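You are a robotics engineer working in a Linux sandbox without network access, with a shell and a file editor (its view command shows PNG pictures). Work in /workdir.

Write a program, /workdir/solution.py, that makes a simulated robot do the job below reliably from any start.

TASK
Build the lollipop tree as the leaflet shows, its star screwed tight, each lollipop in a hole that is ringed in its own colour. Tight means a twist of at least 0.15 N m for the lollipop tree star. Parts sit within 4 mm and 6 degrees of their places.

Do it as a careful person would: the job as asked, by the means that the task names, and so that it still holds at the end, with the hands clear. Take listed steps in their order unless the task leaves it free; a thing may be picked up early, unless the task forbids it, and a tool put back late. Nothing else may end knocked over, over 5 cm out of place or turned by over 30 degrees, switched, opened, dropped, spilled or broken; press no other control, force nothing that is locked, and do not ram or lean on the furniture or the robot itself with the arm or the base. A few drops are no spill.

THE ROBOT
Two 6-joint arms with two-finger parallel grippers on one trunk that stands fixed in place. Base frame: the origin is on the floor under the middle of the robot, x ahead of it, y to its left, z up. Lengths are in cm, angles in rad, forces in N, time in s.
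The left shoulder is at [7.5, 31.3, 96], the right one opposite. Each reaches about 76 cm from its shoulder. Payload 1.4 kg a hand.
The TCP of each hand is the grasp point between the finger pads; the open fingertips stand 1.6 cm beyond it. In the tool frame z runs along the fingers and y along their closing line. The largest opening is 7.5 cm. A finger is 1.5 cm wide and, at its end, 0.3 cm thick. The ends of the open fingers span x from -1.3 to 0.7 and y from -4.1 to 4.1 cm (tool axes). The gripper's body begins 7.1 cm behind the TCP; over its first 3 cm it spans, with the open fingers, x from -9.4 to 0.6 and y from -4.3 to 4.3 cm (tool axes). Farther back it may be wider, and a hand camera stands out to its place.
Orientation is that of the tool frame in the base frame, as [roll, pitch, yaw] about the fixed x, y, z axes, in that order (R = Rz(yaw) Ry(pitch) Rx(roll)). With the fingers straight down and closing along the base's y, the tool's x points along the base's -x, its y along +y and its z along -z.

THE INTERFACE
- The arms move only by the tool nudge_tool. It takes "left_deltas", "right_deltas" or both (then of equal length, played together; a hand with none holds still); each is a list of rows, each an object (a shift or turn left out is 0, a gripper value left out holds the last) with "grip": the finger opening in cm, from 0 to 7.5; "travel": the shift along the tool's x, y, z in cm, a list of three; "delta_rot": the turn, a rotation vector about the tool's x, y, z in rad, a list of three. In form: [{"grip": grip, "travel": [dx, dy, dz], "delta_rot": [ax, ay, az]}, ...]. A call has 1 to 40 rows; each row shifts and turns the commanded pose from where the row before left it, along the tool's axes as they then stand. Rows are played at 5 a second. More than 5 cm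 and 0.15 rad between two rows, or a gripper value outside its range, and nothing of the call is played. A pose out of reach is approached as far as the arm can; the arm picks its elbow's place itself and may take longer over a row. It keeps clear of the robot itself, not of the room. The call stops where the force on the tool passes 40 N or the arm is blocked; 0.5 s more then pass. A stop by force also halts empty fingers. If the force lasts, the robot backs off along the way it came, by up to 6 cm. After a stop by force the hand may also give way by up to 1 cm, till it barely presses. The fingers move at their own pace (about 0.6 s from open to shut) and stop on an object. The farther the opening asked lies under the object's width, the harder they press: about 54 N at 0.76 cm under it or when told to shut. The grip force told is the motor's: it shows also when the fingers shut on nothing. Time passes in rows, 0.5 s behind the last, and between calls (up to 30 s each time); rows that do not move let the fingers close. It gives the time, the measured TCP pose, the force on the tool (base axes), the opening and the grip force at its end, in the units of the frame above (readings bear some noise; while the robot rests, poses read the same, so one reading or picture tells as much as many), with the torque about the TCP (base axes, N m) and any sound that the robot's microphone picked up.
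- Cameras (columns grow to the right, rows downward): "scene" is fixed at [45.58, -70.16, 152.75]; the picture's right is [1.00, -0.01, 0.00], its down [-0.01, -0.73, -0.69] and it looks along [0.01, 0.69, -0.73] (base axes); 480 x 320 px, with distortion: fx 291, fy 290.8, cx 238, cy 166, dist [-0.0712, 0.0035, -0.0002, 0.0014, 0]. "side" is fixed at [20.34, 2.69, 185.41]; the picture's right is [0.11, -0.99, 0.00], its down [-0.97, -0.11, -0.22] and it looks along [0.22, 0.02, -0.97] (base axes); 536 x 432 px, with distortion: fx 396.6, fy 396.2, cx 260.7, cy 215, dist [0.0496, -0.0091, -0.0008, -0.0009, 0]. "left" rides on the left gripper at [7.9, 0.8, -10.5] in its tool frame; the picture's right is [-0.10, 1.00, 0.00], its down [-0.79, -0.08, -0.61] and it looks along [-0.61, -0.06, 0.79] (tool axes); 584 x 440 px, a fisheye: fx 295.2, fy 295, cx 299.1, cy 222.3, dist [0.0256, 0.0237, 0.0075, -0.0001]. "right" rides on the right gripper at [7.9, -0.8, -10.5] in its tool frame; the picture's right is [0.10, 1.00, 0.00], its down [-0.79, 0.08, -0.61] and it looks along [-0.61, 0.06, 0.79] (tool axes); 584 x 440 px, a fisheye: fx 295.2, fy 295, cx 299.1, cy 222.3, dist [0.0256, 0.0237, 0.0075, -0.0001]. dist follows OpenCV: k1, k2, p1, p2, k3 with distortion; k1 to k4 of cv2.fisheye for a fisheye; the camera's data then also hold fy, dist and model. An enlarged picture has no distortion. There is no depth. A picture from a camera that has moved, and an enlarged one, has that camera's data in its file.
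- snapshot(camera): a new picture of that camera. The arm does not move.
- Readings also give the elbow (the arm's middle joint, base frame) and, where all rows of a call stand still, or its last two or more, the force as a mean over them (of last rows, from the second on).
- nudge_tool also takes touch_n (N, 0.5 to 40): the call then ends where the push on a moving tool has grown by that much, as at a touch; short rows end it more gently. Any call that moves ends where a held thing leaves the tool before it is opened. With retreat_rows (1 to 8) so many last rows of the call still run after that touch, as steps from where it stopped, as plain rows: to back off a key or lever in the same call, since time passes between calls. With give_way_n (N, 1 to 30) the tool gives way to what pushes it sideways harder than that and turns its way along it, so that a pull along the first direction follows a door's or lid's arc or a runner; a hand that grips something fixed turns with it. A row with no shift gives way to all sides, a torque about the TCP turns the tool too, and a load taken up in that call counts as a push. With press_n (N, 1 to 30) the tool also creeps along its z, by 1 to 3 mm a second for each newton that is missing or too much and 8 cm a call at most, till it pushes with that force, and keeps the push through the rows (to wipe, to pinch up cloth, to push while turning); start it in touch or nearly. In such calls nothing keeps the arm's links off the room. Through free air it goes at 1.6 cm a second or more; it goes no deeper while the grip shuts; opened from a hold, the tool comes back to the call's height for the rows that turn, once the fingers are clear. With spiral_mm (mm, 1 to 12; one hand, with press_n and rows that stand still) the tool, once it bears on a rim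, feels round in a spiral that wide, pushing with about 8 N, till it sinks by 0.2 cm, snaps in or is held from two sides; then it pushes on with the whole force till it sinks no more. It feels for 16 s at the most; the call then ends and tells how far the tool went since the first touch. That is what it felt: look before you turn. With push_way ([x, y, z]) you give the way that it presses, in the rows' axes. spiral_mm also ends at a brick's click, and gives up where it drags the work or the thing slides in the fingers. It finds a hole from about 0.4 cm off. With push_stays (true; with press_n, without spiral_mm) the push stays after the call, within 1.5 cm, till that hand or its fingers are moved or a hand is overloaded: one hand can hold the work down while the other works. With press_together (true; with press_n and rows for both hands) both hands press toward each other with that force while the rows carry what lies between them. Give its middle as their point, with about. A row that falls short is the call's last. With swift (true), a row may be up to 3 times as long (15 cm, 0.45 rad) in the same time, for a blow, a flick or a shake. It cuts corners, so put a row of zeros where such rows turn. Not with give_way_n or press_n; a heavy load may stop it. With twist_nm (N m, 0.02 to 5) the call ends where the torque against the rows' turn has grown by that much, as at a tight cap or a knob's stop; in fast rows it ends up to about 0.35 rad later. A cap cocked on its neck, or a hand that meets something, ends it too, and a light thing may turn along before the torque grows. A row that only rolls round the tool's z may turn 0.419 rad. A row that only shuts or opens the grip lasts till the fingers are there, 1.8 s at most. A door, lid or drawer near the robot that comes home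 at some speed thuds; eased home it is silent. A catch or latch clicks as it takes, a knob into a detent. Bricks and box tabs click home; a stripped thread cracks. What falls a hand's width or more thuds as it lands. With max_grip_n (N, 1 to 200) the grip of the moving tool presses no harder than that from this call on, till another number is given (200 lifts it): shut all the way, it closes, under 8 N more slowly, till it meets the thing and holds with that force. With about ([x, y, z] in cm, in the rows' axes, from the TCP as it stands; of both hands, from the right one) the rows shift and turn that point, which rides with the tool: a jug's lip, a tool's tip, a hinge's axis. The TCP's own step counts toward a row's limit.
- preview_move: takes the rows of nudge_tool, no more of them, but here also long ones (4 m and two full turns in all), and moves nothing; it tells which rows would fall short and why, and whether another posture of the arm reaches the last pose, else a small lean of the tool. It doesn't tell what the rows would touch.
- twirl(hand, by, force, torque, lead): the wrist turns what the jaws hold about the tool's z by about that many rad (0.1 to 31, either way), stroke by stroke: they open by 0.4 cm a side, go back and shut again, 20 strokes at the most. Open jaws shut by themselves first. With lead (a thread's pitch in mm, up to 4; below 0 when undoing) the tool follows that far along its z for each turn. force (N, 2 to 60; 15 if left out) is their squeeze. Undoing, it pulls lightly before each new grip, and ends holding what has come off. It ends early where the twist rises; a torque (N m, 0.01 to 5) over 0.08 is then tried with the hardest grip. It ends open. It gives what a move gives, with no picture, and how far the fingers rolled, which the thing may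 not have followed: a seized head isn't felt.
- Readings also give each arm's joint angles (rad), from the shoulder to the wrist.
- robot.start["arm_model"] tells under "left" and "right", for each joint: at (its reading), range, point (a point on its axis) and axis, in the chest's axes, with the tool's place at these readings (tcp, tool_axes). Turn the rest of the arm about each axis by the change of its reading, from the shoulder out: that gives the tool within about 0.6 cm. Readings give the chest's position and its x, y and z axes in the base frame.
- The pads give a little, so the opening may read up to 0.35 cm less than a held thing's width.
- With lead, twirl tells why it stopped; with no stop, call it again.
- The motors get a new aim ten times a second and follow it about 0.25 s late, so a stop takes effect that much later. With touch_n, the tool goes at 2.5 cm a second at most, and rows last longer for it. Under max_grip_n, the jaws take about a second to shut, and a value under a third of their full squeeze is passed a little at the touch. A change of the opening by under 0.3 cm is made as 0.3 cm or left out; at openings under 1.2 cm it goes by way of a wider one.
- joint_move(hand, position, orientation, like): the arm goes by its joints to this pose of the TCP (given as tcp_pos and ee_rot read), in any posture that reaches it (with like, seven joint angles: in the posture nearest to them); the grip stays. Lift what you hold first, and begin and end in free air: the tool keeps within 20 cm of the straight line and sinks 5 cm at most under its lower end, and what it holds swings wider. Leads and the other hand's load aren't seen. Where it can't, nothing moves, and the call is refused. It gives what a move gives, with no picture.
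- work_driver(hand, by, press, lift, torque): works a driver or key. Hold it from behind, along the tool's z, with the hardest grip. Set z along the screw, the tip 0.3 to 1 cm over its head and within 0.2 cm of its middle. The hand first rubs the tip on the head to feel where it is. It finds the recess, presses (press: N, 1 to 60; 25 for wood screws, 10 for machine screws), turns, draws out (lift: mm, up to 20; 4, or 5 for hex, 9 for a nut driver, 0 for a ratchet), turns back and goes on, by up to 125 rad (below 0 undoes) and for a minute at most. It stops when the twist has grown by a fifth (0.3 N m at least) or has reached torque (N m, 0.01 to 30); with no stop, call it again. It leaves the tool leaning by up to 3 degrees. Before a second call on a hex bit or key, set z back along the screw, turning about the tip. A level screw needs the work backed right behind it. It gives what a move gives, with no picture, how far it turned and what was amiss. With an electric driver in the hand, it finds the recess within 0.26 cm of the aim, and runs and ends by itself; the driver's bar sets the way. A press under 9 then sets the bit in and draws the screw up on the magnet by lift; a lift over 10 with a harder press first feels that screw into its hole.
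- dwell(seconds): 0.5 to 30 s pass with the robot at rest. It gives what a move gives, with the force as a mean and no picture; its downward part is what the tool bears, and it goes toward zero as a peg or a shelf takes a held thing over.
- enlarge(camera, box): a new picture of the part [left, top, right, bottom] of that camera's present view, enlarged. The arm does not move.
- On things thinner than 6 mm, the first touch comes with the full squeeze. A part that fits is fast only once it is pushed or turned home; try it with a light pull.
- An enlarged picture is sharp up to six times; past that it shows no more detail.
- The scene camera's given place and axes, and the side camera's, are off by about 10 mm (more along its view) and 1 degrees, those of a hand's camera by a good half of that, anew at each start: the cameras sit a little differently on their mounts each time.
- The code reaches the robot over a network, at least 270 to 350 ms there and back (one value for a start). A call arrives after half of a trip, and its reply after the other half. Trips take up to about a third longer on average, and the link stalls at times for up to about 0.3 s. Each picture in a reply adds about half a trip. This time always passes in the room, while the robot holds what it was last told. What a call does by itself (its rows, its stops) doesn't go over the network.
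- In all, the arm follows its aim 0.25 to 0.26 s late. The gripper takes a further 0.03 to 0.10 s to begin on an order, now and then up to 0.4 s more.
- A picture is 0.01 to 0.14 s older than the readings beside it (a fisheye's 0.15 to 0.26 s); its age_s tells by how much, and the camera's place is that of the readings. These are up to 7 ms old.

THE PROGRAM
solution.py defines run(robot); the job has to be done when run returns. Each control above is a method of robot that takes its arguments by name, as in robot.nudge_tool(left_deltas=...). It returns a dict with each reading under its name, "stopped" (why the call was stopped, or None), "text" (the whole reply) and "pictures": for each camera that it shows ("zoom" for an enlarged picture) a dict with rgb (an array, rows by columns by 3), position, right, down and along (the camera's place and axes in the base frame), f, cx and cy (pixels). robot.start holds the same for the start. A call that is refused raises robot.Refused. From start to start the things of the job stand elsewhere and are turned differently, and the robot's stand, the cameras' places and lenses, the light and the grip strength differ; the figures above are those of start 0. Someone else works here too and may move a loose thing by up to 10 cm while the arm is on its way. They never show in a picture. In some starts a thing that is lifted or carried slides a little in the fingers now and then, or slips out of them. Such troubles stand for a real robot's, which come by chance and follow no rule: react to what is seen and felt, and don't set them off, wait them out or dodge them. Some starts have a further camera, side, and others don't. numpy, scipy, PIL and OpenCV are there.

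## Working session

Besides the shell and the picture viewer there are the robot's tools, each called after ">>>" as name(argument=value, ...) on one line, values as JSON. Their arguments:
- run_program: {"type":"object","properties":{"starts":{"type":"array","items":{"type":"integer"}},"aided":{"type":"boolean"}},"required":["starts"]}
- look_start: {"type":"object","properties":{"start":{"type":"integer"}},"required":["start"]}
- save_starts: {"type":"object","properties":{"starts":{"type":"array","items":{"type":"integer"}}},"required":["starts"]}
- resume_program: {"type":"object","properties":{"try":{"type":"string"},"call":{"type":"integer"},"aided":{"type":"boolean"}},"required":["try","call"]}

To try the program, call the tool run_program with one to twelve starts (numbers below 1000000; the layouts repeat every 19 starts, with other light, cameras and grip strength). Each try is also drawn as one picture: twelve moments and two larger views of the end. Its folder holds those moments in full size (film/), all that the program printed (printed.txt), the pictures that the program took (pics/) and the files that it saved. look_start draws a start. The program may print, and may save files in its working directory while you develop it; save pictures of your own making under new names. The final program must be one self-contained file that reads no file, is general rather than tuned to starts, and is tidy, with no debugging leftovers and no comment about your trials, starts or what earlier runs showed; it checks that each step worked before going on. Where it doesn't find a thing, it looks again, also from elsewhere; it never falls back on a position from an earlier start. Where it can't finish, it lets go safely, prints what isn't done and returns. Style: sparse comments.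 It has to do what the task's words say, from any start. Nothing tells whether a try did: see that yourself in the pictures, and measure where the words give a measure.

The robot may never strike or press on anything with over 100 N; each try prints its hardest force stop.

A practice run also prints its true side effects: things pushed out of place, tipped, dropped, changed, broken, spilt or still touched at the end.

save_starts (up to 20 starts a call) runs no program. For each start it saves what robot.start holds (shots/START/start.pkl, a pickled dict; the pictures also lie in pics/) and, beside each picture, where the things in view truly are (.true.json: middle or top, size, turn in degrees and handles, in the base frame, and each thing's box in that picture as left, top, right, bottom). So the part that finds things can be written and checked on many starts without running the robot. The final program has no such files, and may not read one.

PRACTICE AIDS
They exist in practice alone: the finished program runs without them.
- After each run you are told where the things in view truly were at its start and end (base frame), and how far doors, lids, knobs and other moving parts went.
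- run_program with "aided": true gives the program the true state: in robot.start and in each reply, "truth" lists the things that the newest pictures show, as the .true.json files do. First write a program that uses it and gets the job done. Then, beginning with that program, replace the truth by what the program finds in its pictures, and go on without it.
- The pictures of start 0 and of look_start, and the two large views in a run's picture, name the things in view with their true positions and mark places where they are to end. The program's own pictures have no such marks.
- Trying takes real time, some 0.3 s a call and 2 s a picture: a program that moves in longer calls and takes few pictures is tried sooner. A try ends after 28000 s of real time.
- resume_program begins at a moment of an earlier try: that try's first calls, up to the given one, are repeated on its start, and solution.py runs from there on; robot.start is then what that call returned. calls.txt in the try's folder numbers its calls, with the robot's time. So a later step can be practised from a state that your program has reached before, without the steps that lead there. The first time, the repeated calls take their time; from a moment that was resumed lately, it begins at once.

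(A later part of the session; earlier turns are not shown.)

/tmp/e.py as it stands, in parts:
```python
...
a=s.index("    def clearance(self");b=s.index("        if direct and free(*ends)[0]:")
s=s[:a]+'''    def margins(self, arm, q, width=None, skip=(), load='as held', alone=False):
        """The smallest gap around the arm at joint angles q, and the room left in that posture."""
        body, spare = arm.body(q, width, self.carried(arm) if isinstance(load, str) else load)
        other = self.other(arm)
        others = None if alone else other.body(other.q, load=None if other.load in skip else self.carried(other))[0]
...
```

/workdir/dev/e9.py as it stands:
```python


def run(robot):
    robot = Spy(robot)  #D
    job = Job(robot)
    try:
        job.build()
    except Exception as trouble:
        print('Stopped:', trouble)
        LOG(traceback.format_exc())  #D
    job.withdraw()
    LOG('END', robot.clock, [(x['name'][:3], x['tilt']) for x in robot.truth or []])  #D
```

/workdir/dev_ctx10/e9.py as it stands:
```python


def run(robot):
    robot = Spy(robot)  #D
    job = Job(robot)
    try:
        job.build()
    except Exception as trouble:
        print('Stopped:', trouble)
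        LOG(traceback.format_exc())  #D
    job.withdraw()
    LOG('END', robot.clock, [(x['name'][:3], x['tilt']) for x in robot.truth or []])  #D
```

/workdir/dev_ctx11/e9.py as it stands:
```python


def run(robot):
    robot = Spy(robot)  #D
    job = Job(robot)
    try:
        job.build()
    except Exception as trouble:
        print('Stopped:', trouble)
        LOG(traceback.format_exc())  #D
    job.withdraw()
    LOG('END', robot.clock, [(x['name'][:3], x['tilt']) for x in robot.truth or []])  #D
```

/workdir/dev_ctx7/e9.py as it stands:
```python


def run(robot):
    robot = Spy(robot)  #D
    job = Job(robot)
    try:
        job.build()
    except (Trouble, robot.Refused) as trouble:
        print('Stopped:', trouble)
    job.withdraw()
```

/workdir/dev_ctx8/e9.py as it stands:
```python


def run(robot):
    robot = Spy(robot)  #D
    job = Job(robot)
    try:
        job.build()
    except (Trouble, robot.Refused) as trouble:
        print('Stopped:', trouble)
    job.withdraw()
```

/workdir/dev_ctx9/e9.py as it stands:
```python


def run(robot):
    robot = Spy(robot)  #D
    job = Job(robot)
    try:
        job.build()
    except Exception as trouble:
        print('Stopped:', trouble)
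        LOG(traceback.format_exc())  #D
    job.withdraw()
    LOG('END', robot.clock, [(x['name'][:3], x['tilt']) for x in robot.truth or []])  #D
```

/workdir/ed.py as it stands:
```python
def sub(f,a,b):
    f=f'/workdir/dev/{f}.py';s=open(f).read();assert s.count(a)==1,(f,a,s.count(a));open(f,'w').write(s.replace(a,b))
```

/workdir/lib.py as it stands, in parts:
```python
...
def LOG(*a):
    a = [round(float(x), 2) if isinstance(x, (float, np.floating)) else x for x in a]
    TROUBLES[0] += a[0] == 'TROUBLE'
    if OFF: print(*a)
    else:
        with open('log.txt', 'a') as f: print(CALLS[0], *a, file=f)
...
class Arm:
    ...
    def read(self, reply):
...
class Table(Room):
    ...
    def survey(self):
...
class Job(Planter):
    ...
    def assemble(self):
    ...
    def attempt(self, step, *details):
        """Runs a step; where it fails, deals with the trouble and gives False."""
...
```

```bash
cd /workdir; cat dev/p3.py dev/p4.py
```

```text
# ---------------------------------------------------------------- arms

EMPTY = 0.1


class Arm:
    def __init__(self, robot, name):
        self.robot, self.name = robot, name
        start = robot.start
        model = start['arm_model'][name]
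        self.shoulder = np.array([*model['point'][0][:2], model['point'][1][2]]) + start['chest position']
        self.side = np.sign(self.shoulder[1])
        self.rest = np.array([0.35 * self.side, -0.3, 1.8, 1.22, 0, 0])
        self.error, self.slack, self.motors = np.zeros(17), np.zeros(6), np.zeros(6)
        self.white = np.full(3, 190.0)
        self.load, self.hold, self.grasp, self.held_width = None, None, None, 0
        self.idle_twist = [0.1]
        self.read(start)
        self.aim = self.motors
        self.mount = inv(self.reading) @ camera_pose(start['pictures'][name])
        self.lens = View(self, start['pictures'][name])

    def read(self, reply):
        self.reading = pose(reply[self.name + '_tcp_pos'], Rotation.from_euler('xyz', reply[self.name + '_ee_rot']).as_matrix())
        told = np.delete(reply[self.name + '_joint angles'], 2) - [0, 0, 0, 0, PI / 2, 0]
        before, self.motors = self.motors, self.read_joints(self.reading, told * [-self.side, 1, 1, 1, self.side, -self.side])
        self.slack = np.clip(self.slack + before - self.motors, -BACKLASH, BACKLASH)
        self.q = self.motors + self.slack
        self.width = reply[self.name + '_grip_width']
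        self.force = np.array(reply[self.name + '_ft_force'])
        self.torque = np.array(reply[self.name + '_torque'])
        self.stopped = reply['stopped']
        if self.load:
            self.load.T = self.T @ inv(self.hold)

    def read_joints(self, T, q):
        """The joint angles near q that suit the finer reading of the tool's pose."""
        for _ in range(2):
            M = inv(pose(self.shoulder) @ links(q + 1e-5 * np.eye(7, 6, -1))[-1]) @ T
            miss = np.c_[at(M), 15 * rotvec(M)]
            J = (miss[0] - miss[1:]) / 1e-5
            q = q + np.linalg.solve(J @ J.T + 4 * np.eye(6), J @ miss[0])
        return q

    @property
    def root(self):
        return pose(self.shoulder) @ twist(np.r_[self.error[12:], 0])

    def links(self, q):
        return self.root @ np.array(links(q + self.error[:6]))

    def fk(self, q):
        return self.links(q)[-1]

    def ik(self, T):
        return solve(inv(self.root) @ T) - self.error[:6]

    @property
    def T(self):
        return self.fk(self.q)

    @property
    def bias(self):
        """The shift from where the tool is to where it is told to be."""
        return pose(at(self.fk(self.aim)) - at(self.T))

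    @property
    def eye(self):
        return self.mount @ twist(self.error[6:12])

    def gripper(self, width):
        return np.vstack([hand(width), [*carry(self.eye, [-1.3 * Z])[0], 2.2]])

    def body(self, q, width=None, load=None):
        """Spheres that fill the arm from the elbow on, and the room to spare between the hand and the arm itself."""
        upper, fore, wrist, yoke, tool = self.links(q)
        limb = np.concatenate([spheres(fore, beads((0, 0, 2), FORE, 5.5, 4.5, 6)), spheres(wrist, beads((0, 0, 0), (4, 0, 0), 4.5, 4, 2))], -2)
        gripper = spheres(tool, self.gripper(self.width if width is None else width))
        root = spheres(upper, beads((0, 0, -4), UPPER * Z, 7, 5, 6))
        apart = lambda a, b: (norm(a[..., None, :3] - b[..., None, :, :3]) - a[..., None, 3] - b[..., None, :, 3]).min((-1, -2))
        camera, bulk = gripper[..., -1:, :], spheres(tool, np.array([[0, 0, 0, 4], [-4.4, 0, -7, 5.5]]))
        ahead = ((at(yoke) - self.shoulder) * axis(turn(Z, q[..., 0]), 0)).sum(-1)
        spare = np.min([apart(limb, camera) - 0.6, apart(root, np.concatenate([camera, bulk], -2)) - 3.5, ahead - 10], 0)
        parts = [limb, spheres(yoke, beads((-5, 0, 0), (-7.5, 0, 0), 4, 4, 2)), gripper]
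        return np.concatenate(parts + ([] if load is None else [spheres(tool, load)]), -2), spare

    def rows(self, start, end, pace):
        """Joint angles and rows that lead the commanded pose straight through joint space."""
        fine = np.linspace(start, end, 25)
        T = links(fine)[-1]
        step = inv(T[:-1]) @ T[1:]
        cost = np.max([norm(at(step)) / 4.5, norm(rotvec(step)) / 0.135, np.abs(np.diff(fine, axis=0)).max(1) / 0.2], 0)
        cost = np.r_[0, np.cumsum(cost + 1e-9)] / pace
        share = np.interp(np.linspace(0, cost[-1], int(cost[-1]) + 2), cost, np.linspace(0, 1, 25))
        q = start + share[:, None] * (end - start)
        T = links(q)[-1]
        return [(a, {'travel': at(s).tolist(), 'delta_rot': rotvec(s).tolist()}) for a, s in zip(q[1:], inv(T[:-1]) @ T[1:])]

    def play(self, path, pace=1.0, width=None, preview=False, **options):
        """Follows a path of joint angles at a pace for each leg; False if the robot stopped on the way."""
        steps = [s for a, b, p in zip([self.aim, *path], path, np.broadcast_to(pace, len(path))) for s in self.rows(a, b, p)]
        if steps and width is not None and not self.load:
            steps[0][1]['grip'] = float(width)
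        for k in range(0, len(steps), 40):
            aims, rows = zip(*steps[k:k + 40])
            order = {self.name + '_deltas': list(rows)}
            if preview and 'every row is in reach' not in self.robot.preview_move(**order)['text']:
                LOG('   preview', self.robot.last['text'][:300], self.aim, aims[-1])  #D
                return False
            self.read(self.robot.nudge_tool(**order, **options))
            if np.abs(aims[-1] - self.motors).max() > 0.15:
                self.stopped = self.stopped or 'astray'
            self.aim = self.motors if self.stopped else aims[-1]
            LOG('   stop', self.name, self.stopped[:140], at(self.T), self.force, self.width) if self.stopped else 0  #D
            if self.load and self.width < 0.55 * self.held_width:
                self.held_width = self.width
                raise Lost(self.load)
            if self.stopped:
                return False
        return True

    def slide(self, T, speed=4.0, **options):
        """Leads the tool in straight lines to one pose or through several, at a speed in cm/s."""
        path = []
        for start, end in itertools.pairwise([self.fk(self.aim), *np.reshape(T, (-1, 4, 4))]):
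            way, swing = at(end) - at(start), rotvec(end @ inv(start))
            share = np.linspace(0, 1, int(max(norm(way), 15 * norm(swing)) / (0.2 * speed)) + 2)[1:, None]
            path += list(self.ik(pose(at(start) + share * way) @ turn(share * swing) @ pose(R=start[:3, :3])))
        possible = [q for q in path if leeway(q) > -0.02]
        LOG('   cut', len(possible), len(path)) if len(possible) < len(path) else 0  #D
        if len(path) - len(possible) > max(1, 1.5 / (0.2 * speed)):
            raise Trouble(f'the {self.name} arm cannot go straight on')
        return self.play(possible, **options)

    def retreat(self, way):
        """Shifts the hand as far along the way as the arm allows."""
        path = self.ik(pose(np.linspace(0, 1, int(norm(way)) + 2)[1:, None] * way) @ self.fk(self.aim))
        path = list(itertools.takewhile(lambda q: leeway(q) > -0.05, path))
        if path:
            self.play(path)

    def shift_to(self, point):
        self.retreat(point - at(self.fk(self.aim)))

    def back_off(self, distance):
        self.retreat(-distance * axis(self.T))

    def settle(self, T, point, within, tries=6):
        """Corrects the aim till a point of the tool is near its place in pose T; gives the offset between aim and T."""
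        for _ in range(tries):
            off = (carry(T, [point]) - carry(self.T, [point]))[0]
            if norm(off * [1, 1, 0.6]) < within:
                break
            self.slide(pose(0.6 * off * min(1, 0.6 / norm(off))) @ self.fk(self.aim))
        return pose(at(self.fk(self.aim)) - at(T))

    def grip(self, width, force=200):
        self.read(self.robot.nudge_tool(**{self.name + '_deltas': [{'grip': float(width)}]}, max_grip_n=force))
        return self.width

    def snapshot(self):
        return View(self, self.robot.snapshot(camera=self.name)['pictures'][self.name])

    def zoom(self, points, margin=1.0):
        """An enlarged picture that holds the points with a margin around them."""
        c = carry(inv(self.T @ self.eye), np.reshape(points, (-1, 3)))
        px = self.lens.pixel(c)
        size = np.array(self.lens.rgb.shape[1::-1])
        half = np.clip(np.ptp(px, axis=0).max() / 2 + margin * self.lens.f[0] / norm(c).min(), 45, size[1] / 2 - 1)
        middle = np.clip((px.min(0) + px.max(0)) / 2, half, size - half)
        box = np.r_[middle - half, middle + half].astype(int).tolist()
        reply = self.robot.enlarge(camera=self.name, box=box)
        return View(self, reply['pictures']['zoom'])


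# ---------------------------------------------------------------- obstacles and paths

FAR = 3.0


class Solid:
    """A box or an upright cylinder with half sizes, grown by pad."""

    def __init__(self, T, half, pad=0.0, cylinder=False):
        self.T, self.half, self.pad, self.cylinder = T, np.array(half, float), pad, cylinder

    def moved(self, T):
        return Solid(T @ self.T, self.half, self.pad, self.cylinder)

    def distance(self, points):
        local = np.abs((points - at(self.T)) @ self.T[:3, :3])
        out = np.stack([norm(local[..., :2]), local[..., 2]], -1) - self.half[1:] if self.cylinder else local - self.half
        return norm(np.maximum(out, 0)) + np.minimum(out.max(-1), 0) - self.pad


def block(low, high):
    return Solid(pose(np.add(low, high) / 2), np.subtract(high, low) / 2)


def drum(radius, z0, z1):
    return Solid(pose((z0 + z1) / 2 * Z), (radius, radius, (z1 - z0) / 2), cylinder=True)


def post(z0, z1):
    return block((-SQUARE / 2, -SQUARE / 2, z0), (SQUARE / 2, SQUARE / 2, z1))


SOLIDS = {
    'lollipop': [Solid(pose(), (0, 0, 0), BALL), drum(STICK, -TIP, 0)],
    'trunk': [drum(1.5, 0, BODY), post(-PEG, SHAFT), drum(0.3, SHAFT, ROD)],
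    'tier': [drum(6, 0, DISC), drum(1.65, 0, HUB)],
    'bead': [drum(1.4, 0, BEAD)],
    'star': [drum(1.4, 0, 1.5), drum(0.9, 1.5, 2.75), drum(1.3, -0.56, 0.56).moved(pose(3.26 * Z) @ turn(X, PI / 2))]
            + [block((-0.2, -0.56, 0), (0.2, 0.56, 2.2)).moved(pose(3.26 * Z) @ turn(Y, k * 2 * PI / 5)) for k in range(5)],
}
FILLING = {
    'lollipop': np.vstack([[0, 0, 0, BALL], beads((0, 0, -1.6), (0, 0, 0.25 - TIP), 0.35, 0.25, 11)]),
    'trunk': np.vstack([beads((0, 0, 1.2), (0, 0, BODY - 1.2), 1.6, 1.6, 6), beads((0, 0, -0.8), (0, 0, SHAFT - 0.8), 0.85, 0.85, 11),
                        beads((0, 0, SHAFT), (0, 0, ROD - 0.3), 0.35, 0.35, 6)]),
    'tier': np.vstack([np.c_[np.r_[circle(24, 5.1, 0.93), circle(12, 3.3, 0.93)], np.full(36, 1.0)], [0, 0, 1.5, 1.65]]),
    'bead': np.c_[tube(0.7, 0.7, BEAD - 0.7, 6), np.full(12, 0.75)],
    'star': np.vstack([np.c_[circle(6, 0.7, 0.75), np.full(6, 0.75)], [[0, 0, 3.26, 1.1]],
                       [[1.7 * np.sin(a), 0, 3.26 + 1.7 * np.cos(a), 0.65] for a in np.arange(5) * 2 * PI / 5]]),
}


def solids_of(thing, T=None):
    return [s.moved(thing.T if T is None else T) for s in SOLIDS[thing.kind]]


def gaps(balls, solids, others=None):
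    """For each sphere, the gap to the nearest solid or other sphere, up to FAR."""
    flat = np.nan_to_num(balls.reshape(-1, 4))
    gap = np.full(len(flat), FAR)
    low, high = (flat[:, :3] - flat[:, 3:] - FAR).T.copy(), (flat[:, :3] + flat[:, 3:] + FAR).T.copy()
    lowest, highest = low.min(1, initial=np.inf), high.max(1, initial=-np.inf)

    def near(a, b):
        if (a > highest).any() or (b < lowest).any():
            return []
        k = np.flatnonzero((low[2] < b[2]) & (low[1] < b[1]) & (high[1] > a[1]))
        return k[(low[0, k] < b[0]) & (high[0, k] > a[0]) & (high[2, k] > a[2])]

    for solid in solids:
        extent = np.abs(solid.T[:3, :3]) @ solid.half + solid.pad
        k = near(at(solid.T) - extent, at(solid.T) + extent)
        if len(k):
            gap[k] = np.minimum(gap[k], solid.distance(flat[k, :3]) - flat[k, 3])
    for group in [] if others is None else np.array_split(others, len(others) // 12 + 1):
        k = near((group[:, :3] - group[:, 3:]).min(0), (group[:, :3] + group[:, 3:]).max(0))
        if len(k):
            gap[k] = np.minimum(gap[k], (cdist(flat[k, :3], group[:, :3]) - group[:, 3]).min(1) - flat[k, 3])
    return gap.reshape(balls.shape[:-1])


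class Room:
    """The two arms among the things and fixtures that are known."""

    def __init__(self, robot):
        self.arms = [Arm(robot, 'left'), Arm(robot, 'right')]
        self.random = np.random.default_rng(0)
        level = self.arms[0].shoulder[2]
        self.stand = [block((-30, -44, level - 16), (17.7, 44, level - 6)), block((-12, -7, level - 6), (6, 7, level + 90))]
        self.fixtures, self.things = [], []

    def other(self, arm):
        return self.arms[arm is self.arms[0]]

    def solids(self, skip=()):
        return self.stand + self.fixtures + [s for t in self.things if not t.holder and t not in skip for s in solids_of(t)]

    def carried(self, arm):
        return spheres(inv(arm.hold), FILLING[arm.load.kind]) if arm.load else None

    def margins(self, arm, q, width=None, skip=(), load='as held', alone=False):
        """The smallest gap around the arm at joint angles q, and the room left in that posture."""
        body, spare = arm.body(q, width, self.carried(arm) if isinstance(load, str) else load)
        other = self.other(arm)
        others = None if alone else other.body(other.q, load=None if other.load in skip else self.carried(other))[0]
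        return np.c_[gaps(body, self.solids(skip), others).min(-1), np.minimum(spare, 20 * leeway(q))]

    def clearance(self, arm, q, *details, **options):
        """The smallest gap around the arm at joint angles q; negative where they can't be taken."""
        q = np.asarray(q)
        gap = np.full(q.shape[:-1], -9.0)
        valid = leeway(q) > 0
        around, spare = self.margins(arm, q[valid].reshape(-1, 6), *details, **options).T
        gap[valid] = np.where(spare > 0, around, -9)
        return gap

    def route(self, arm, goal, width=None, direct=True, margin=1.5):
        """Joint angles that lead to the goal with room to spare, or None."""
        width = arm.width if arm.load else max(arm.width, width or 0)
        ends = np.array([arm.q, goal])
        tight = self.margins(arm, ends, width) - 0.15
        marks = lambda q: carry(arm.fk(q), [[0, 0, 1], [9, 0, -11], [-9, 0, -7]])
        if tight[1, 0] < -0.6:
            return None

        def free(a, b):
            a, b = np.broadcast_arrays(np.atleast_2d(a), np.atleast_2d(b))
            good = np.ones(len(a), bool)
            count = int(np.abs(b - a).max() / 0.035) + 3
            for offset in range(3):
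                if good.any():
                    q = (a[good] + (b - a)[good] * np.linspace(0, 1, count)[offset::3, None, None]).reshape(-1, 6)
                    away = norm(marks(q)[:, None] - marks(ends)).max(-1)
                    needed = np.minimum((tight + away[..., None] * [0.15, 0.05]).min(1), [margin, 0])
                    good[good] = (self.margins(arm, q, width) > needed).all(1).reshape(-1, good.sum()).all(0)
            return good

        if direct and free(*ends)[0]:
            return [goal]
        length = lambda a, b: np.abs(b - a).max(-1) + 0.3 * norm(b - a)
        trees = [[(0.0, [q])] for q in ends]
        for scatter in (0.2, 0.4, 0.8, 0.3, 0.6, 1.0):
            via = ends[0] + self.random.random((150, 1)) * (goal - ends[0]) + self.random.normal(0, scatter, (150, 6)) * [0.6, 0.6, 0.6, 1, 1, 1.5]
            raised = [arm.ik(pose([dx, 0, dz]) @ arm.fk(q)) for q in ends for dx in (0, -6) for dz in (4, 9, 15)]
            via = np.vstack([via, *raised, arm.rest]) if direct and scatter == 0.2 else via
            via = via[(self.clearance(arm, via, width) > margin) & (leeway(via) > 0.03)]
            via = via[np.argsort(length(ends[0], via) + length(via, goal))][:50]
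            for batch in np.array_split(via, len(via) // 10 + 1) if len(via) else []:
                grown = []
                for tree in trees:
                    tips, far = np.array([path[-1] for _, path in tree]), np.array([far for far, _ in tree])
                    onward = length(tips[:, None], batch)
                    nearest = np.argmin(onward + 0.6 * far[:, None], 0)
                    grown.append({k: (far[n] + onward[n, k], tree[n][1] + [batch[k]])
                                  for k, (n, good) in enumerate(zip(nearest, free(tips[nearest], batch))) if good})
                    tree += grown[-1].values()
                for k in sorted(set(grown[0]) & set(grown[1]), key=lambda k: grown[0][k][0] + grown[1][k][0]):
                    return grown[0][k][1][1:] + grown[1][k][1][-2::-1]
        return None

    def go(self, arm, goal, width=None):
        if not self.reach(arm, goal, width):
            raise Trouble(f'the {arm.name} arm finds no way')

    def reach(self, arm, goal, width=None, polite=True):
        """Takes the arm to joint angles, if need be after the other arm has withdrawn; False if it doesn't get there."""
        direct = True
        for attempt in range(4 * (leeway(goal) > 0)):
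            path = self.route(arm, goal, width, direct)
            if path is None and attempt == 0:
                if polite:
                    self.park(self.other(arm))
                if not arm.load and width is not None and width < arm.width - 0.5:
                    arm.grip(width)
                continue
            if path is None:
                LOG('   no route', arm.name, arm.q, goal, self.clearance(arm, [arm.q, goal]))  #D
                break
            ease = path[-1] + ([arm.q, *path][-2] - path[-1]) * min(0.5, 0.05 / (np.abs([arm.q, *path][-2] - path[-1]).max() + 1e-6))
            if arm.play([*path[:-1], ease, path[-1]], [1.0] * len(path) + [0.35], width, preview=True):
                off = norm(at(arm.T) - at(arm.fk(arm.aim)))
                LOG('   go', arm.name, len(path), at(arm.T), 'off', off) if off > 0.7 else 0  #D
                arm.aim = arm.aim + (arm.motors - arm.aim) * (1 if off > 1.2 else 0.2)
                if off < 2.5:
                    return True
            direct = False
        return False

    def park(self, arm):
        if np.abs(arm.q - arm.rest).max() > 0.1:
            self.reach(arm, arm.rest, polite=False)

    def lookouts(self, arm, targets, near, far, count=1500, width=7.5):
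        """Joint angles from which the arm's camera looks down at one of the targets."""
        rays = unit(np.c_[self.random.uniform(-0.7, 1.3, count), self.random.uniform(-1.2, 1.2, count), -np.ones(count)])
        eyes = np.atleast_2d(targets)[np.arange(count) % len(np.atleast_2d(targets))] - rays * self.random.uniform(near, far, (count, 1))
        q = arm.ik(frame(eyes, rays) @ turn(Z, self.random.uniform(-PI, PI, count)) @ turn(X, -0.33) @ inv(arm.eye))
        q = q[leeway(q) > 0.06]
        return q[self.clearance(arm, q, width) > 1.6]

    def look(self, arm, points=None, margin=2.2):
        """A picture, enlarged around the points if there are any."""
        view = arm.snapshot() if points is None else arm.zoom(points, margin)
        other = self.other(arm)
        view.others = other.body(other.q)[0]
        return view
```

```bash
cd /workdir; cat build.sh; head -40 dev/p1.py; grep -n '#D' dev/p1.py dev/p2*.py | cut -c1-220; echo; grep -nE '#[^D]' dev/p*.py | grep -v -- '-------' | cut -c1-200
```

```text
#!/bin/bash
# build.sh [extra files] -> solution.py (debug build) and lib.py
cd /workdir; cat dev/p1.py dev/dbg.py dev/p[2-9]*.py > lib.py; cat lib.py "$@" > solution.py
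"""Builds the lollipop tree with two arms, guided by the hand cameras. Lengths are in cm."""
import contextlib
import functools
import itertools

import cv2
import numpy as np
from scipy import ndimage
from scipy.optimize import least_squares
from scipy.spatial.distance import cdist
from scipy.spatial.transform import Rotation

PI = np.pi
X, Y, Z = np.eye(3)


class Trouble(Exception):
    """A step did not work."""


class Lost(Trouble):
    """A thing is not where it was taken to be."""

    def __init__(self, thing):
        super().__init__(f'the {thing.name} got lost')
        self.thing = thing


class Shifted(Trouble):
    """The tree has moved."""


# ---------------------------------------------------------------- geometry

def norm(v):
    return np.linalg.norm(v, axis=-1)


def unit(v):
    return np.asarray(v, float) / (norm(v)[..., None] + 1e-12)
dev/p2.py:110:    LOG('calibration', len(rings), len(balls), np.sqrt(np.mean(miss(x)[:3 * n] ** 2)), x[:4])  #D
dev/p2b.py:192:        LOG('      evidence', evidence, np.degrees(swing))  #D
dev/p2c.py:166:            LOG('      guess', kind, thing.middle, axis(thing.T), thing.quality) if OFF == '2' else 0  #D
dev/p2c.py:211:    LOG('      trunk', [(round(g[0], 2), at(g[1]), axis(g[1])) for g in sorted(guesses, key=lambda g: -g[0])[:30:14]]) if OFF == '2' else 0  #D
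dev/p2c.py:296:        LOG('      tier', at(T), axis(T), count, len(near)) if OFF == '2' else 0  #D

dev/p7.py:57:        # A hand's own camera looks along a stick that it holds, and may have the ball behind the fingers.
dev/p7.py:98:            # A finger has landed on something.
dev/p7.py:132:        # The shoulder, which yields most, goes first, or the other joints would run ahead and wedge the stick.
dev/p7.py:218:        # A lollipop rolls round its tip, so that has to be well away from the table's edges.
dev/p8.py:157:            # The white tip shows best against the far side of the coloured ring.
dev/p8a.py:45:            # The trunk has been turned to the end of its play in the base; this eases it back to the middle.
dev/p9.py:52:            # On the tier even a square lean is close to the limit, so those are set upright while there is time.
dev/p9.py:63:            # A push away from the trunk is apt to shake the tree, so those come before the others on the tier.
dev/p9.py:106:                # A hole at the back is hard to get at between filled ones: it comes first, and is straightened at once.
dev/p9.py:174:        # What has fallen onto the base comes first, before it is fenced in.
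```

```bash
cd /workdir; rm -rf dev_ctx12; cp -r dev dev_ctx12; export OMP_NUM_THREADS=1 OPENBLAS_NUM_THREADS=1
python - <<'E'
from ed import sub
sub('p9', """        self.survey()
        self.assemble()
""", """        if any(self.attempt(self.survey) for _ in range(3)):
            self.assemble()
""")
sub('p5', """        self.views = []
        level = self""", """        self.views, self.things = [], []
        level = self""")
sub('p9', "for rounds_left in range(7, -1, -1):", "for done in range(12):")
sub('p9', "slot.upper and rounds_left > 1)", "slot.upper and done < 10)")
sub('p9', "LOG('ROUND', rounds_left,", "LOG('ROUND', done,")
sub('p9', "(rounds_left < 4 or all(", "(done > 3 or all(")
sub('dbg', "self.clock > 4300 or TROUBLES[0] > 24", "self.clock > 5200 or TROUBLES[0] > 36")
E
cat > final.sh <<'E'
#!/bin/bash
# final.sh -> final.py (tidy build)
cd /workdir; cat dev/p1.py dev/p[2-9]*.py dev/e9.py | grep -v '#D$' > final.py
E
chmod +x final.sh; ./final.sh; wc final.py; grep -nE 'LOG|SHOT|SAVE|TRUTH|OFF\b|CALLS|traceback|Spy|robot\.last|robot\.clock|#D' final.py
python - <<'E'
import ast,re
src=open('final.py').read(); tree=ast.parse(src)
names=[]
for n in ast.walk(tree):
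    if isinstance(n,(ast.FunctionDef,ast.ClassDef)): names.append(n.name)
for n in tree.body:
    if isinstance(n,ast.Assign):
        for t in ast.walk(n.targets[0]):
            if isinstance(t,ast.Name): names.append(t.id)
for n in names:
    if len(re.findall(r'\b'+n+r'\b',src))<2: print('unused',n)
# unused locals and args, attributes
for f in ast.walk(tree):
    if isinstance(f,ast.FunctionDef):
        st={x.id for x in ast.walk(f) if isinstance(x,ast.Name) and isinstance(x.ctx,ast.Store)}|{a.arg for a in f.args.args}
        ld={x.id for x in ast.walk(f) if isinstance(x,ast.Name) and isinstance(x.ctx,ast.Load)}
        if st-ld-{'_','self'}: print(f.name,st-ld-{'_','self'})
sa={x.attr for x in ast.walk(tree) if isinstance(x,ast.Attribute) and isinstance(x.ctx,ast.Store)}
la={x.attr for x in ast.walk(tree) if isinstance(x,ast.Attribute) and isinstance(x.ctx,ast.Load)}
print('attrs',sa-la)
print(max(map(len,src.splitlines())), sum(len(l)>150 for l in src.splitlines()))
exec(src)
E
```

```text
  2709  17680 139007 final.py
attrs {'force'}
154 4
```

```bash
cd /workdir; export OMP_NUM_THREADS=1 OPENBLAS_NUM_THREADS=1
python - <<'E'
from ed import sub
sub('p3', "        self.force = np.array(reply[self.name + '_ft_force'])\n", "        self.force = np.array(reply[self.name + '_ft_force'])  #D\n")
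E
./final.sh; awk 'length>150' final.py; ./build.sh dev/e9.py; python -c "import os;os.environ['OFF']='1';exec(open('solution.py').read())"
```

```text
                 + [beads((-4.4, 0, -10.5), (-4.4, 0, -16.6), 3.7, 3.7, 3), beads((0.5, 0, -11.6), (5.5, 0, -11.6), 1, 1, 3), [[-8.2, 0, -10.2, 1.5]]])
            cv2.circle(image, tuple(view.project(ball[:3]).astype(int).tolist()), int(view.f[0] * (ball[3] + 0.25) / norm(ball[:3] - at(view.T))), 0, -1)
            x = least_squares(lambda x: np.r_[(np.abs(carry(inv(place(x)), rim))[:, :2] - x[3:]).max(1), 0.03 * x[:3]], x, loss='cauchy', f_scale=scale).x
        cost = np.array([self.trial(arm, tools, [(0 * Z, back, arm.width + spare) for back in (0, 1.5, 3, 5)], [thing], 0.2) - spare for spare in spares])
```

>>> run_program(starts=[21,26,74,22,25,27], aided=true)

```text
start 21: the program ran to its end; ended at 2456 s after 1499 calls; force stops 0; side effects: none; picture: runs/063_start21/film.png
truly, at the start (base frame, cm): lollipop tree trunk middle [37.3, 20.5, 82.9], turned -50.0 degrees; lollipop tree upper tier middle [43.3, 33.6, 76.4], turned 44.0 degrees; lollipop tree bead middle [43.0, -21.0, 76.2], turned -90.0 degrees; red ball lollipop middle [55.3, 40.5, 76.2], turned -40.0 degrees; orange ball lollipop middle [57.7, -46.1, 76.2], turned -113.0 degrees; green ball lollipop middle [54.4, -33.6, 79.3], turned -90.0 degrees; blue ball lollipop middle [66.7, 31.9, 76.2], turned -25.0 degrees; purple ball lollipop middle [66.6, -44.4, 76.2], turned -121.0 degrees; red ball lollipop middle [45.6, 19.9, 76.2], turned 46.0 degrees; orange ball lollipop middle [56.7, 19.1, 76.1], turned -172.0 degrees; green ball lollipop middle [61.6, -39.4, 79.3], turned -90.0 degrees; blue ball lollipop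 middle [61.6, 21.4, 79.3], turned -90.0 degrees; purple ball lollipop middle [54.6, 27.6, 79.3], turned -90.0 degrees; pink ball lollipop middle [54.6, -21.5, 79.3], turned -90.0 degrees; pink ball lollipop middle [60.5, 41.9, 76.2], turned 30.0 degrees; pink ball lollipop middle [61.4, -21.4, 79.3], turned -90.0 degrees
truly, at the end (base frame, cm): lollipop tree trunk middle [53.4, -3.1, 83.6], turned -94.0 degrees; lollipop tree upper tier middle [53.4, -3.1, 86.5], turned -5.0 degrees; lollipop tree bead middle [53.4, -3.1, 89.4], turned -142.0 degrees; red ball lollipop middle [61.9, -3.4, 80.0], turned -150.0 degrees; orange ball lollipop middle [60.8, -8.5, 80.0], turned 174.0 degrees; green ball lollipop middle [56.0, -11.8, 80.0], turned -36.0 degrees; blue ball lollipop middle [50.2, -11.3, 80.0], turned -120.0 degrees; purple ball lollipop middle [45.9, -8.3, 80.0], turned -60.0 degrees; red ball lollipop middle [44.3, -3.0, 80.0], turned 35.0 degrees; orange ball lollipop middle [46.2, 1.9, 80.0], turned 113.0 degrees; green ball lollipop middle [50.9, 5.7, 80.0], turned -67.0 degrees; blue ball lollipop middle [56.3, 5.5, 80.0], turned -119.0 degrees; purple ball lollipop middle [60.9, 2.1, 80.0], turned -145.0 degrees; pink ball lollipop middle [56.9, -0.2, 89.7], turned -144.0 degrees; pink ball lollipop middle [49.9, -5.9, 89.7], turned 32.0 degrees; pink ball lollipop middle [50.4, 0.4, 89.7], turned -73.0 degrees
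The lollipop tree is built.

start 26: the program ran to its end; ended at 4901 s after 2887 calls; force stops 0; side effects: none; picture: runs/063_start26/film.png
truly, at the start (base frame, cm): lollipop tree trunk middle [33.5, 26.5, 82.9], turned 147.0 degrees; lollipop tree upper tier middle [32.4, 39.0, 76.4], turned -105.0 degrees; lollipop tree bead middle [38.0, -11.0, 76.2], turned -90.0 degrees; red ball lollipop middle [51.6, 38.4, 76.2], turned -145.0 degrees; orange ball lollipop middle [56.6, -17.4, 79.3], turned -90.0 degrees; green ball lollipop middle [51.9, -32.8, 76.2], turned -132.0 degrees; blue ball lollipop middle [61.7, 25.8, 76.2], turned -55.0 degrees; purple ball lollipop middle [56.6, -23.4, 79.3], turned -90.0 degrees; red ball lollipop middle [56.4, 25.6, 79.3], turned -90.0 degrees; orange ball lollipop middle [56.0, 50.4, 76.2], turned 45.0 degrees; green ball lollipop middle [56.6, -29.4, 79.3], turned -90.0 degrees; blue ball lollipop middle [52.3, 31.4, 76.2], turned -178.0 degrees; purple ball lollipop middle [51.1, 43.1, 76.2], turned 30.0 degrees; pink ball lollipop middle [45.1, -35.2, 75.3], turned 47.0 degrees; pink ball lollipop middle [47.1, 32.4, 76.2], turned -8.0 degrees; pink ball lollipop middle [56.4, -11.4, 79.3], turned -90.0 degrees
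truly, at the end (base frame, cm): lollipop tree trunk middle [48.4, 7.3, 83.6], turned 88.0 degrees; lollipop tree upper tier middle [48.4, 7.2, 86.5], turned 178.0 degrees; lollipop tree bead middle [48.4, 7.3, 89.4], turned -42.0 degrees; red ball lollipop middle [39.3, 7.3, 80.0], turned 93.0 degrees; orange ball lollipop middle [55.3, 2.4, 80.0], turned 38.0 degrees; green ball lollipop middle [45.9, 15.3, 80.0], turned -95.0 degrees; blue ball lollipop middle [45.6, -1.4, 80.0], turned -73.0 degrees; purple ball lollipop middle [55.3, 12.7, 80.0], turned -167.0 degrees; red ball lollipop middle [57.2, 6.9, 80.0], turned -158.0 degrees; orange ball lollipop middle [41.6, 12.3, 80.0], turned -149.0 degrees; green ball lollipop middle [50.9, -0.8, 80.0], turned -49.0 degrees; blue ball lollipop middle [51.2, 16.0, 80.0], turned 49.0 degrees; purple ball lollipop middle [41.5, 1.8, 80.0], turned -29.0 degrees; pink ball lollipop middle [45.1, 10.7, 89.7], turned 66.0 degrees; pink ball lollipop middle [45.0, 4.0, 89.7], turned -83.0 degrees; pink ball lollipop middle [51.5, 3.7, 89.7], turned -79.0 degrees
The lollipop tree is built.

start 74: the program ran to its end; ended at 3580 s after 2123 calls; force stops 0; side effects: none; picture: runs/063_start74/film.png
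truly, at the start (base frame, cm): lollipop tree trunk middle [33.0, 25.0, 83.0], turned -90.0 degrees; lollipop tree upper tier middle [30.2, 39.4, 76.4], turned -97.0 degrees; lollipop tree bead middle [33.0, -11.0, 76.2], turned -90.0 degrees; red ball lollipop middle [49.6, 43.8, 76.2], turned 177.0 degrees; orange ball lollipop middle [51.6, -17.4, 79.3], turned -90.0 degrees; green ball lollipop middle [59.3, -38.3, 72.5], turned -27.0 degrees; blue ball lollipop middle [37.5, 28.5, 76.2], turned 178.0 degrees; purple ball lollipop middle [44.1, -31.4, 76.2], turned 163.0 degrees; red ball lollipop middle [56.4, 34.2, 76.2], turned -169.0 degrees; orange ball lollipop middle [41.0, 43.4, 76.2], turned 109.0 degrees; green ball lollipop middle [51.6, -29.4, 79.3], turned -90.0 degrees; blue ball lollipop middle [47.4, 38.6, 76.2], turned -168.0 degrees; purple ball lollipop middle [48.2, 51.5, 75.3], turned 110.0 degrees; pink ball lollipop middle [44.6, -11.5, 79.3], turned -90.0 degrees; pink ball lollipop middle [40.1, 51.1, 75.3], turned 139.0 degrees; pink ball lollipop middle [51.4, -11.4, 79.3], turned -90.0 degrees
truly, at the end (base frame, cm): lollipop tree trunk middle [43.3, 7.0, 83.6], turned -91.0 degrees; lollipop tree upper tier middle [43.3, 7.0, 86.5], turned 176.0 degrees; lollipop tree bead middle [43.3, 7.0, 89.4], turned -52.0 degrees; red ball lollipop middle [34.5, 7.0, 80.0], turned -116.0 degrees; orange ball lollipop middle [50.5, 1.2, 80.0], turned -64.0 degrees; green ball lollipop middle [41.2, 15.2, 80.0], turned 138.0 degrees; blue ball lollipop middle [46.1, 15.2, 80.0], turned -116.0 degrees; purple ball lollipop middle [51.0, 12.0, 80.0], turned -80.0 degrees; red ball lollipop middle [52.0, 6.2, 80.0], turned -56.0 degrees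; orange ball lollipop middle [36.2, 12.6, 80.0], turned -141.0 degrees; green ball lollipop middle [45.6, -1.9, 80.0], turned -58.0 degrees; blue ball lollipop middle [40.1, -1.5, 80.0], turned -97.0 degrees; purple ball lollipop middle [35.7, 2.0, 80.0], turned -34.0 degrees; pink ball lollipop middle [46.8, 9.9, 89.7], turned -117.0 degrees; pink ball lollipop middle [39.8, 4.0, 89.7], turned -27.0 degrees; pink ball lollipop middle [40.5, 10.4, 89.7], turned -57.0 degrees
The lollipop tree is built.

start 22: the program ran to its end; ended at 3260 s after 1967 calls; force stops 0; side effects: none; picture: runs/063_start22/film.png
truly, at the start (base frame, cm): lollipop tree trunk middle [33.9, 25.9, 82.9], turned -30.0 degrees; lollipop tree upper tier middle [34.9, 42.2, 76.4], turned 60.0 degrees; lollipop tree bead middle [38.0, -11.0, 76.2], turned -90.0 degrees; red ball lollipop middle [57.3, 46.8, 76.2], turned -114.0 degrees; orange ball lollipop middle [56.6, -17.4, 79.3], turned -90.0 degrees; green ball lollipop middle [44.3, -32.2, 76.2], turned 90.0 degrees; blue ball lollipop middle [42.7, 27.3, 76.2], turned 25.0 degrees; purple ball lollipop middle [56.6, -23.4, 79.3], turned -90.0 degrees; red ball lollipop middle [59.4, 26.6, 76.2], turned 18.0 degrees; orange ball lollipop middle [53.2, 39.0, 76.2], turned 10.0 degrees; green ball lollipop middle [59.5, -32.9, 76.2], turned -15.0 degrees; blue ball lollipop middle [56.6, 31.4, 79.3], turned -90.0 degrees; purple ball lollipop middle [47.3, 51.3, 76.2], turned -50.0 degrees; pink ball lollipop middle [49.6, -11.5, 79.3], turned -90.0 degrees; pink ball lollipop middle [46.8, 42.5, 76.2], turned 72.0 degrees; pink ball lollipop middle [56.4, -11.4, 79.3], turned -90.0 degrees
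truly, at the end (base frame, cm): lollipop tree trunk middle [48.1, 6.7, 83.6], turned -7.0 degrees; lollipop tree upper tier middle [48.1, 6.8, 86.5], turned -7.0 degrees; lollipop tree bead middle [48.1, 6.8, 89.4], turned -56.0 degrees; red ball lollipop middle [57.2, 6.1, 80.0], turned -176.0 degrees; orange ball lollipop middle [54.5, 0.8, 80.0], turned -53.0 degrees; green ball lollipop middle [46.1, 15.7, 80.0], turned -54.0 degrees; blue ball lollipop middle [44.5, -1.7, 80.0], turned -90.0 degrees; purple ball lollipop middle [40.8, 1.9, 80.0], turned -59.0 degrees; red ball lollipop middle [39.0, 7.4, 80.0], turned -115.0 degrees; orange ball lollipop middle [41.2, 12.6, 80.0], turned 1.0 degrees; green ball lollipop middle [49.8, -1.9, 80.0], turned 126.0 degrees; blue ball lollipop middle [51.7, 15.1, 80.0], turned -132.0 degrees; purple ball lollipop middle [56.0, 11.3, 80.0], turned 34.0 degrees; pink ball lollipop middle [51.8, 9.8, 89.7], turned -104.0 degrees; pink ball lollipop middle [44.5, 4.0, 89.7], turned 35.0 degrees; pink ball lollipop middle [45.5, 10.3, 89.7], turned -50.0 degrees
The lollipop tree is built.

start 25: the program ran to its end; ended at 5210 s after 3237 calls; force stops 0; side effects: none; picture: runs/063_start25/film.png
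truly, at the start (base frame, cm): lollipop tree trunk middle [33.9, 25.9, 82.9], turned 59.0 degrees; lollipop tree upper tier middle [22.1, 42.3, 76.4], turned -171.0 degrees; lollipop tree bead middle [28.0, -11.0, 76.2], turned -90.0 degrees; red ball lollipop middle [43.0, 48.9, 76.2], turned 60.0 degrees; orange ball lollipop middle [43.5, -35.3, 75.3], turned 19.0 degrees; green ball lollipop middle [28.4, -32.0, 76.2], turned -20.0 degrees; blue ball lollipop middle [26.5, 28.9, 76.2], turned -59.0 degrees; purple ball lollipop middle [46.6, -23.4, 79.3], turned -90.0 degrees; red ball lollipop middle [46.8, 23.8, 77.3], turned -10.0 degrees; orange ball lollipop middle [40.2, 29.9, 78.0], turned 61.0 degrees; green ball lollipop middle [50.2, -35.5, 76.2], turned -152.0 degrees; blue ball lollipop middle [44.1, 35.6, 75.8], turned -9.0 degrees; purple ball lollipop middle [40.6, 42.0, 76.2], turned 91.0 degrees; pink ball lollipop middle [39.6, -11.5, 79.3], turned -90.0 degrees; pink ball lollipop middle [35.3, 50.4, 76.2], turned -69.0 degrees; pink ball lollipop middle [34.5, -35.1, 76.2], turned -113.0 degrees
truly, at the end (base frame, cm): lollipop tree trunk middle [38.2, 8.0, 83.6], turned -61.0 degrees; lollipop tree upper tier middle [38.2, 8.0, 86.5], turned 29.0 degrees; lollipop tree bead middle [38.2, 8.0, 89.4], turned -114.0 degrees; red ball lollipop middle [42.3, 0.6, 80.0], turned -174.0 degrees; orange ball lollipop middle [37.0, -1.1, 80.0], turned -67.0 degrees; green ball lollipop middle [32.0, 1.4, 80.0], turned -170.0 degrees; blue ball lollipop middle [47.2, 9.8, 80.0], turned 78.0 degrees; purple ball lollipop middle [46.4, 4.0, 80.0], turned -23.0 degrees; red ball lollipop middle [34.2, 15.4, 80.0], turned -26.0 degrees; orange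 ball lollipop middle [39.0, 16.7, 80.0], turned 2.0 degrees; green ball lollipop middle [44.4, 14.7, 80.0], turned 57.0 degrees; blue ball lollipop middle [29.3, 6.4, 80.0], turned -115.0 degrees; purple ball lollipop middle [30.6, 11.5, 80.0], turned -2.0 degrees; pink ball lollipop middle [37.1, 3.6, 89.7], turned -37.0 degrees; pink ball lollipop middle [39.6, 12.5, 89.7], turned 142.0 degrees; pink ball lollipop middle [33.8, 9.4, 89.7], turned 142.0 degrees
Stopped: cut short
The lollipop tree is built.

start 27: the program ran to its end; ended at 2250 s after 1340 calls; force stops 0; side effects: none; picture: runs/063_start27/film.png
truly, at the start (base frame, cm): lollipop tree trunk middle [36.4, 22.4, 82.9], turned 42.0 degrees; lollipop tree upper tier middle [27.5, 33.0, 76.4], turned -90.0 degrees; lollipop tree bead middle [32.3, -38.0, 76.2], turned 16.0 degrees; red ball lollipop middle [38.2, 39.7, 76.2], turned 160.0 degrees; orange ball lollipop middle [48.2, -40.6, 75.3], turned -38.0 degrees; green ball lollipop middle [39.4, -28.6, 79.3], turned -90.0 degrees; blue ball lollipop middle [21.3, 23.4, 76.2], turned 167.0 degrees; purple ball lollipop middle [40.0, -39.3, 76.2], turned 138.0 degrees; red ball lollipop middle [45.5, 8.8, 78.0], turned -161.0 degrees; orange ball lollipop middle [39.2, 46.2, 75.3], turned 134.0 degrees; green ball lollipop middle [46.6, -34.4, 79.3], turned -90.0 degrees; blue ball lollipop middle [46.7, 42.2, 76.2], turned -112.0 degrees; purple ball lollipop middle [37.6, 33.1, 76.2], turned 160.0 degrees; pink ball lollipop middle [39.6, -16.5, 79.3], turned -90.0 degrees; pink ball lollipop middle [29.5, 43.7, 75.3], turned 175.0 degrees; pink ball lollipop middle [46.4, -16.4, 79.3], turned -90.0 degrees
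truly, at the end (base frame, cm): lollipop tree trunk middle [37.9, 2.4, 83.6], turned -9.0 degrees; lollipop tree upper tier middle [37.9, 2.3, 86.5], turned 171.0 degrees; lollipop tree bead middle [37.8, 2.3, 89.4], turned 20.0 degrees; red ball lollipop middle [28.9, 4.0, 80.0], turned -52.0 degrees; orange ball lollipop middle [44.2, -4.3, 80.0], turned -162.0 degrees; green ball lollipop middle [39.1, -6.7, 80.0], turned -65.0 degrees; blue ball lollipop middle [33.6, -5.7, 80.0], turned -97.0 degrees; purple ball lollipop middle [45.6, 6.5, 80.0], turned -176.0 degrees; red ball lollipop middle [46.8, 0.8, 80.0], turned 28.0 degrees; orange ball lollipop middle [31.6, 9.0, 80.0], turned 32.0 degrees; green ball lollipop middle [36.7, 11.4, 80.0], turned -49.0 degrees; blue ball lollipop middle [42.3, 10.4, 80.0], turned 2.0 degrees; purple ball lollipop middle [30.1, -1.7, 80.0], turned -113.0 degrees; pink ball lollipop middle [41.6, 4.9, 89.7], turned -75.0 degrees; pink ball lollipop middle [34.0, -0.4, 89.7], turned 92.0 degrees; pink ball lollipop middle [35.1, 5.8, 89.7], turned -80.0 degrees
The lollipop tree is built.
```

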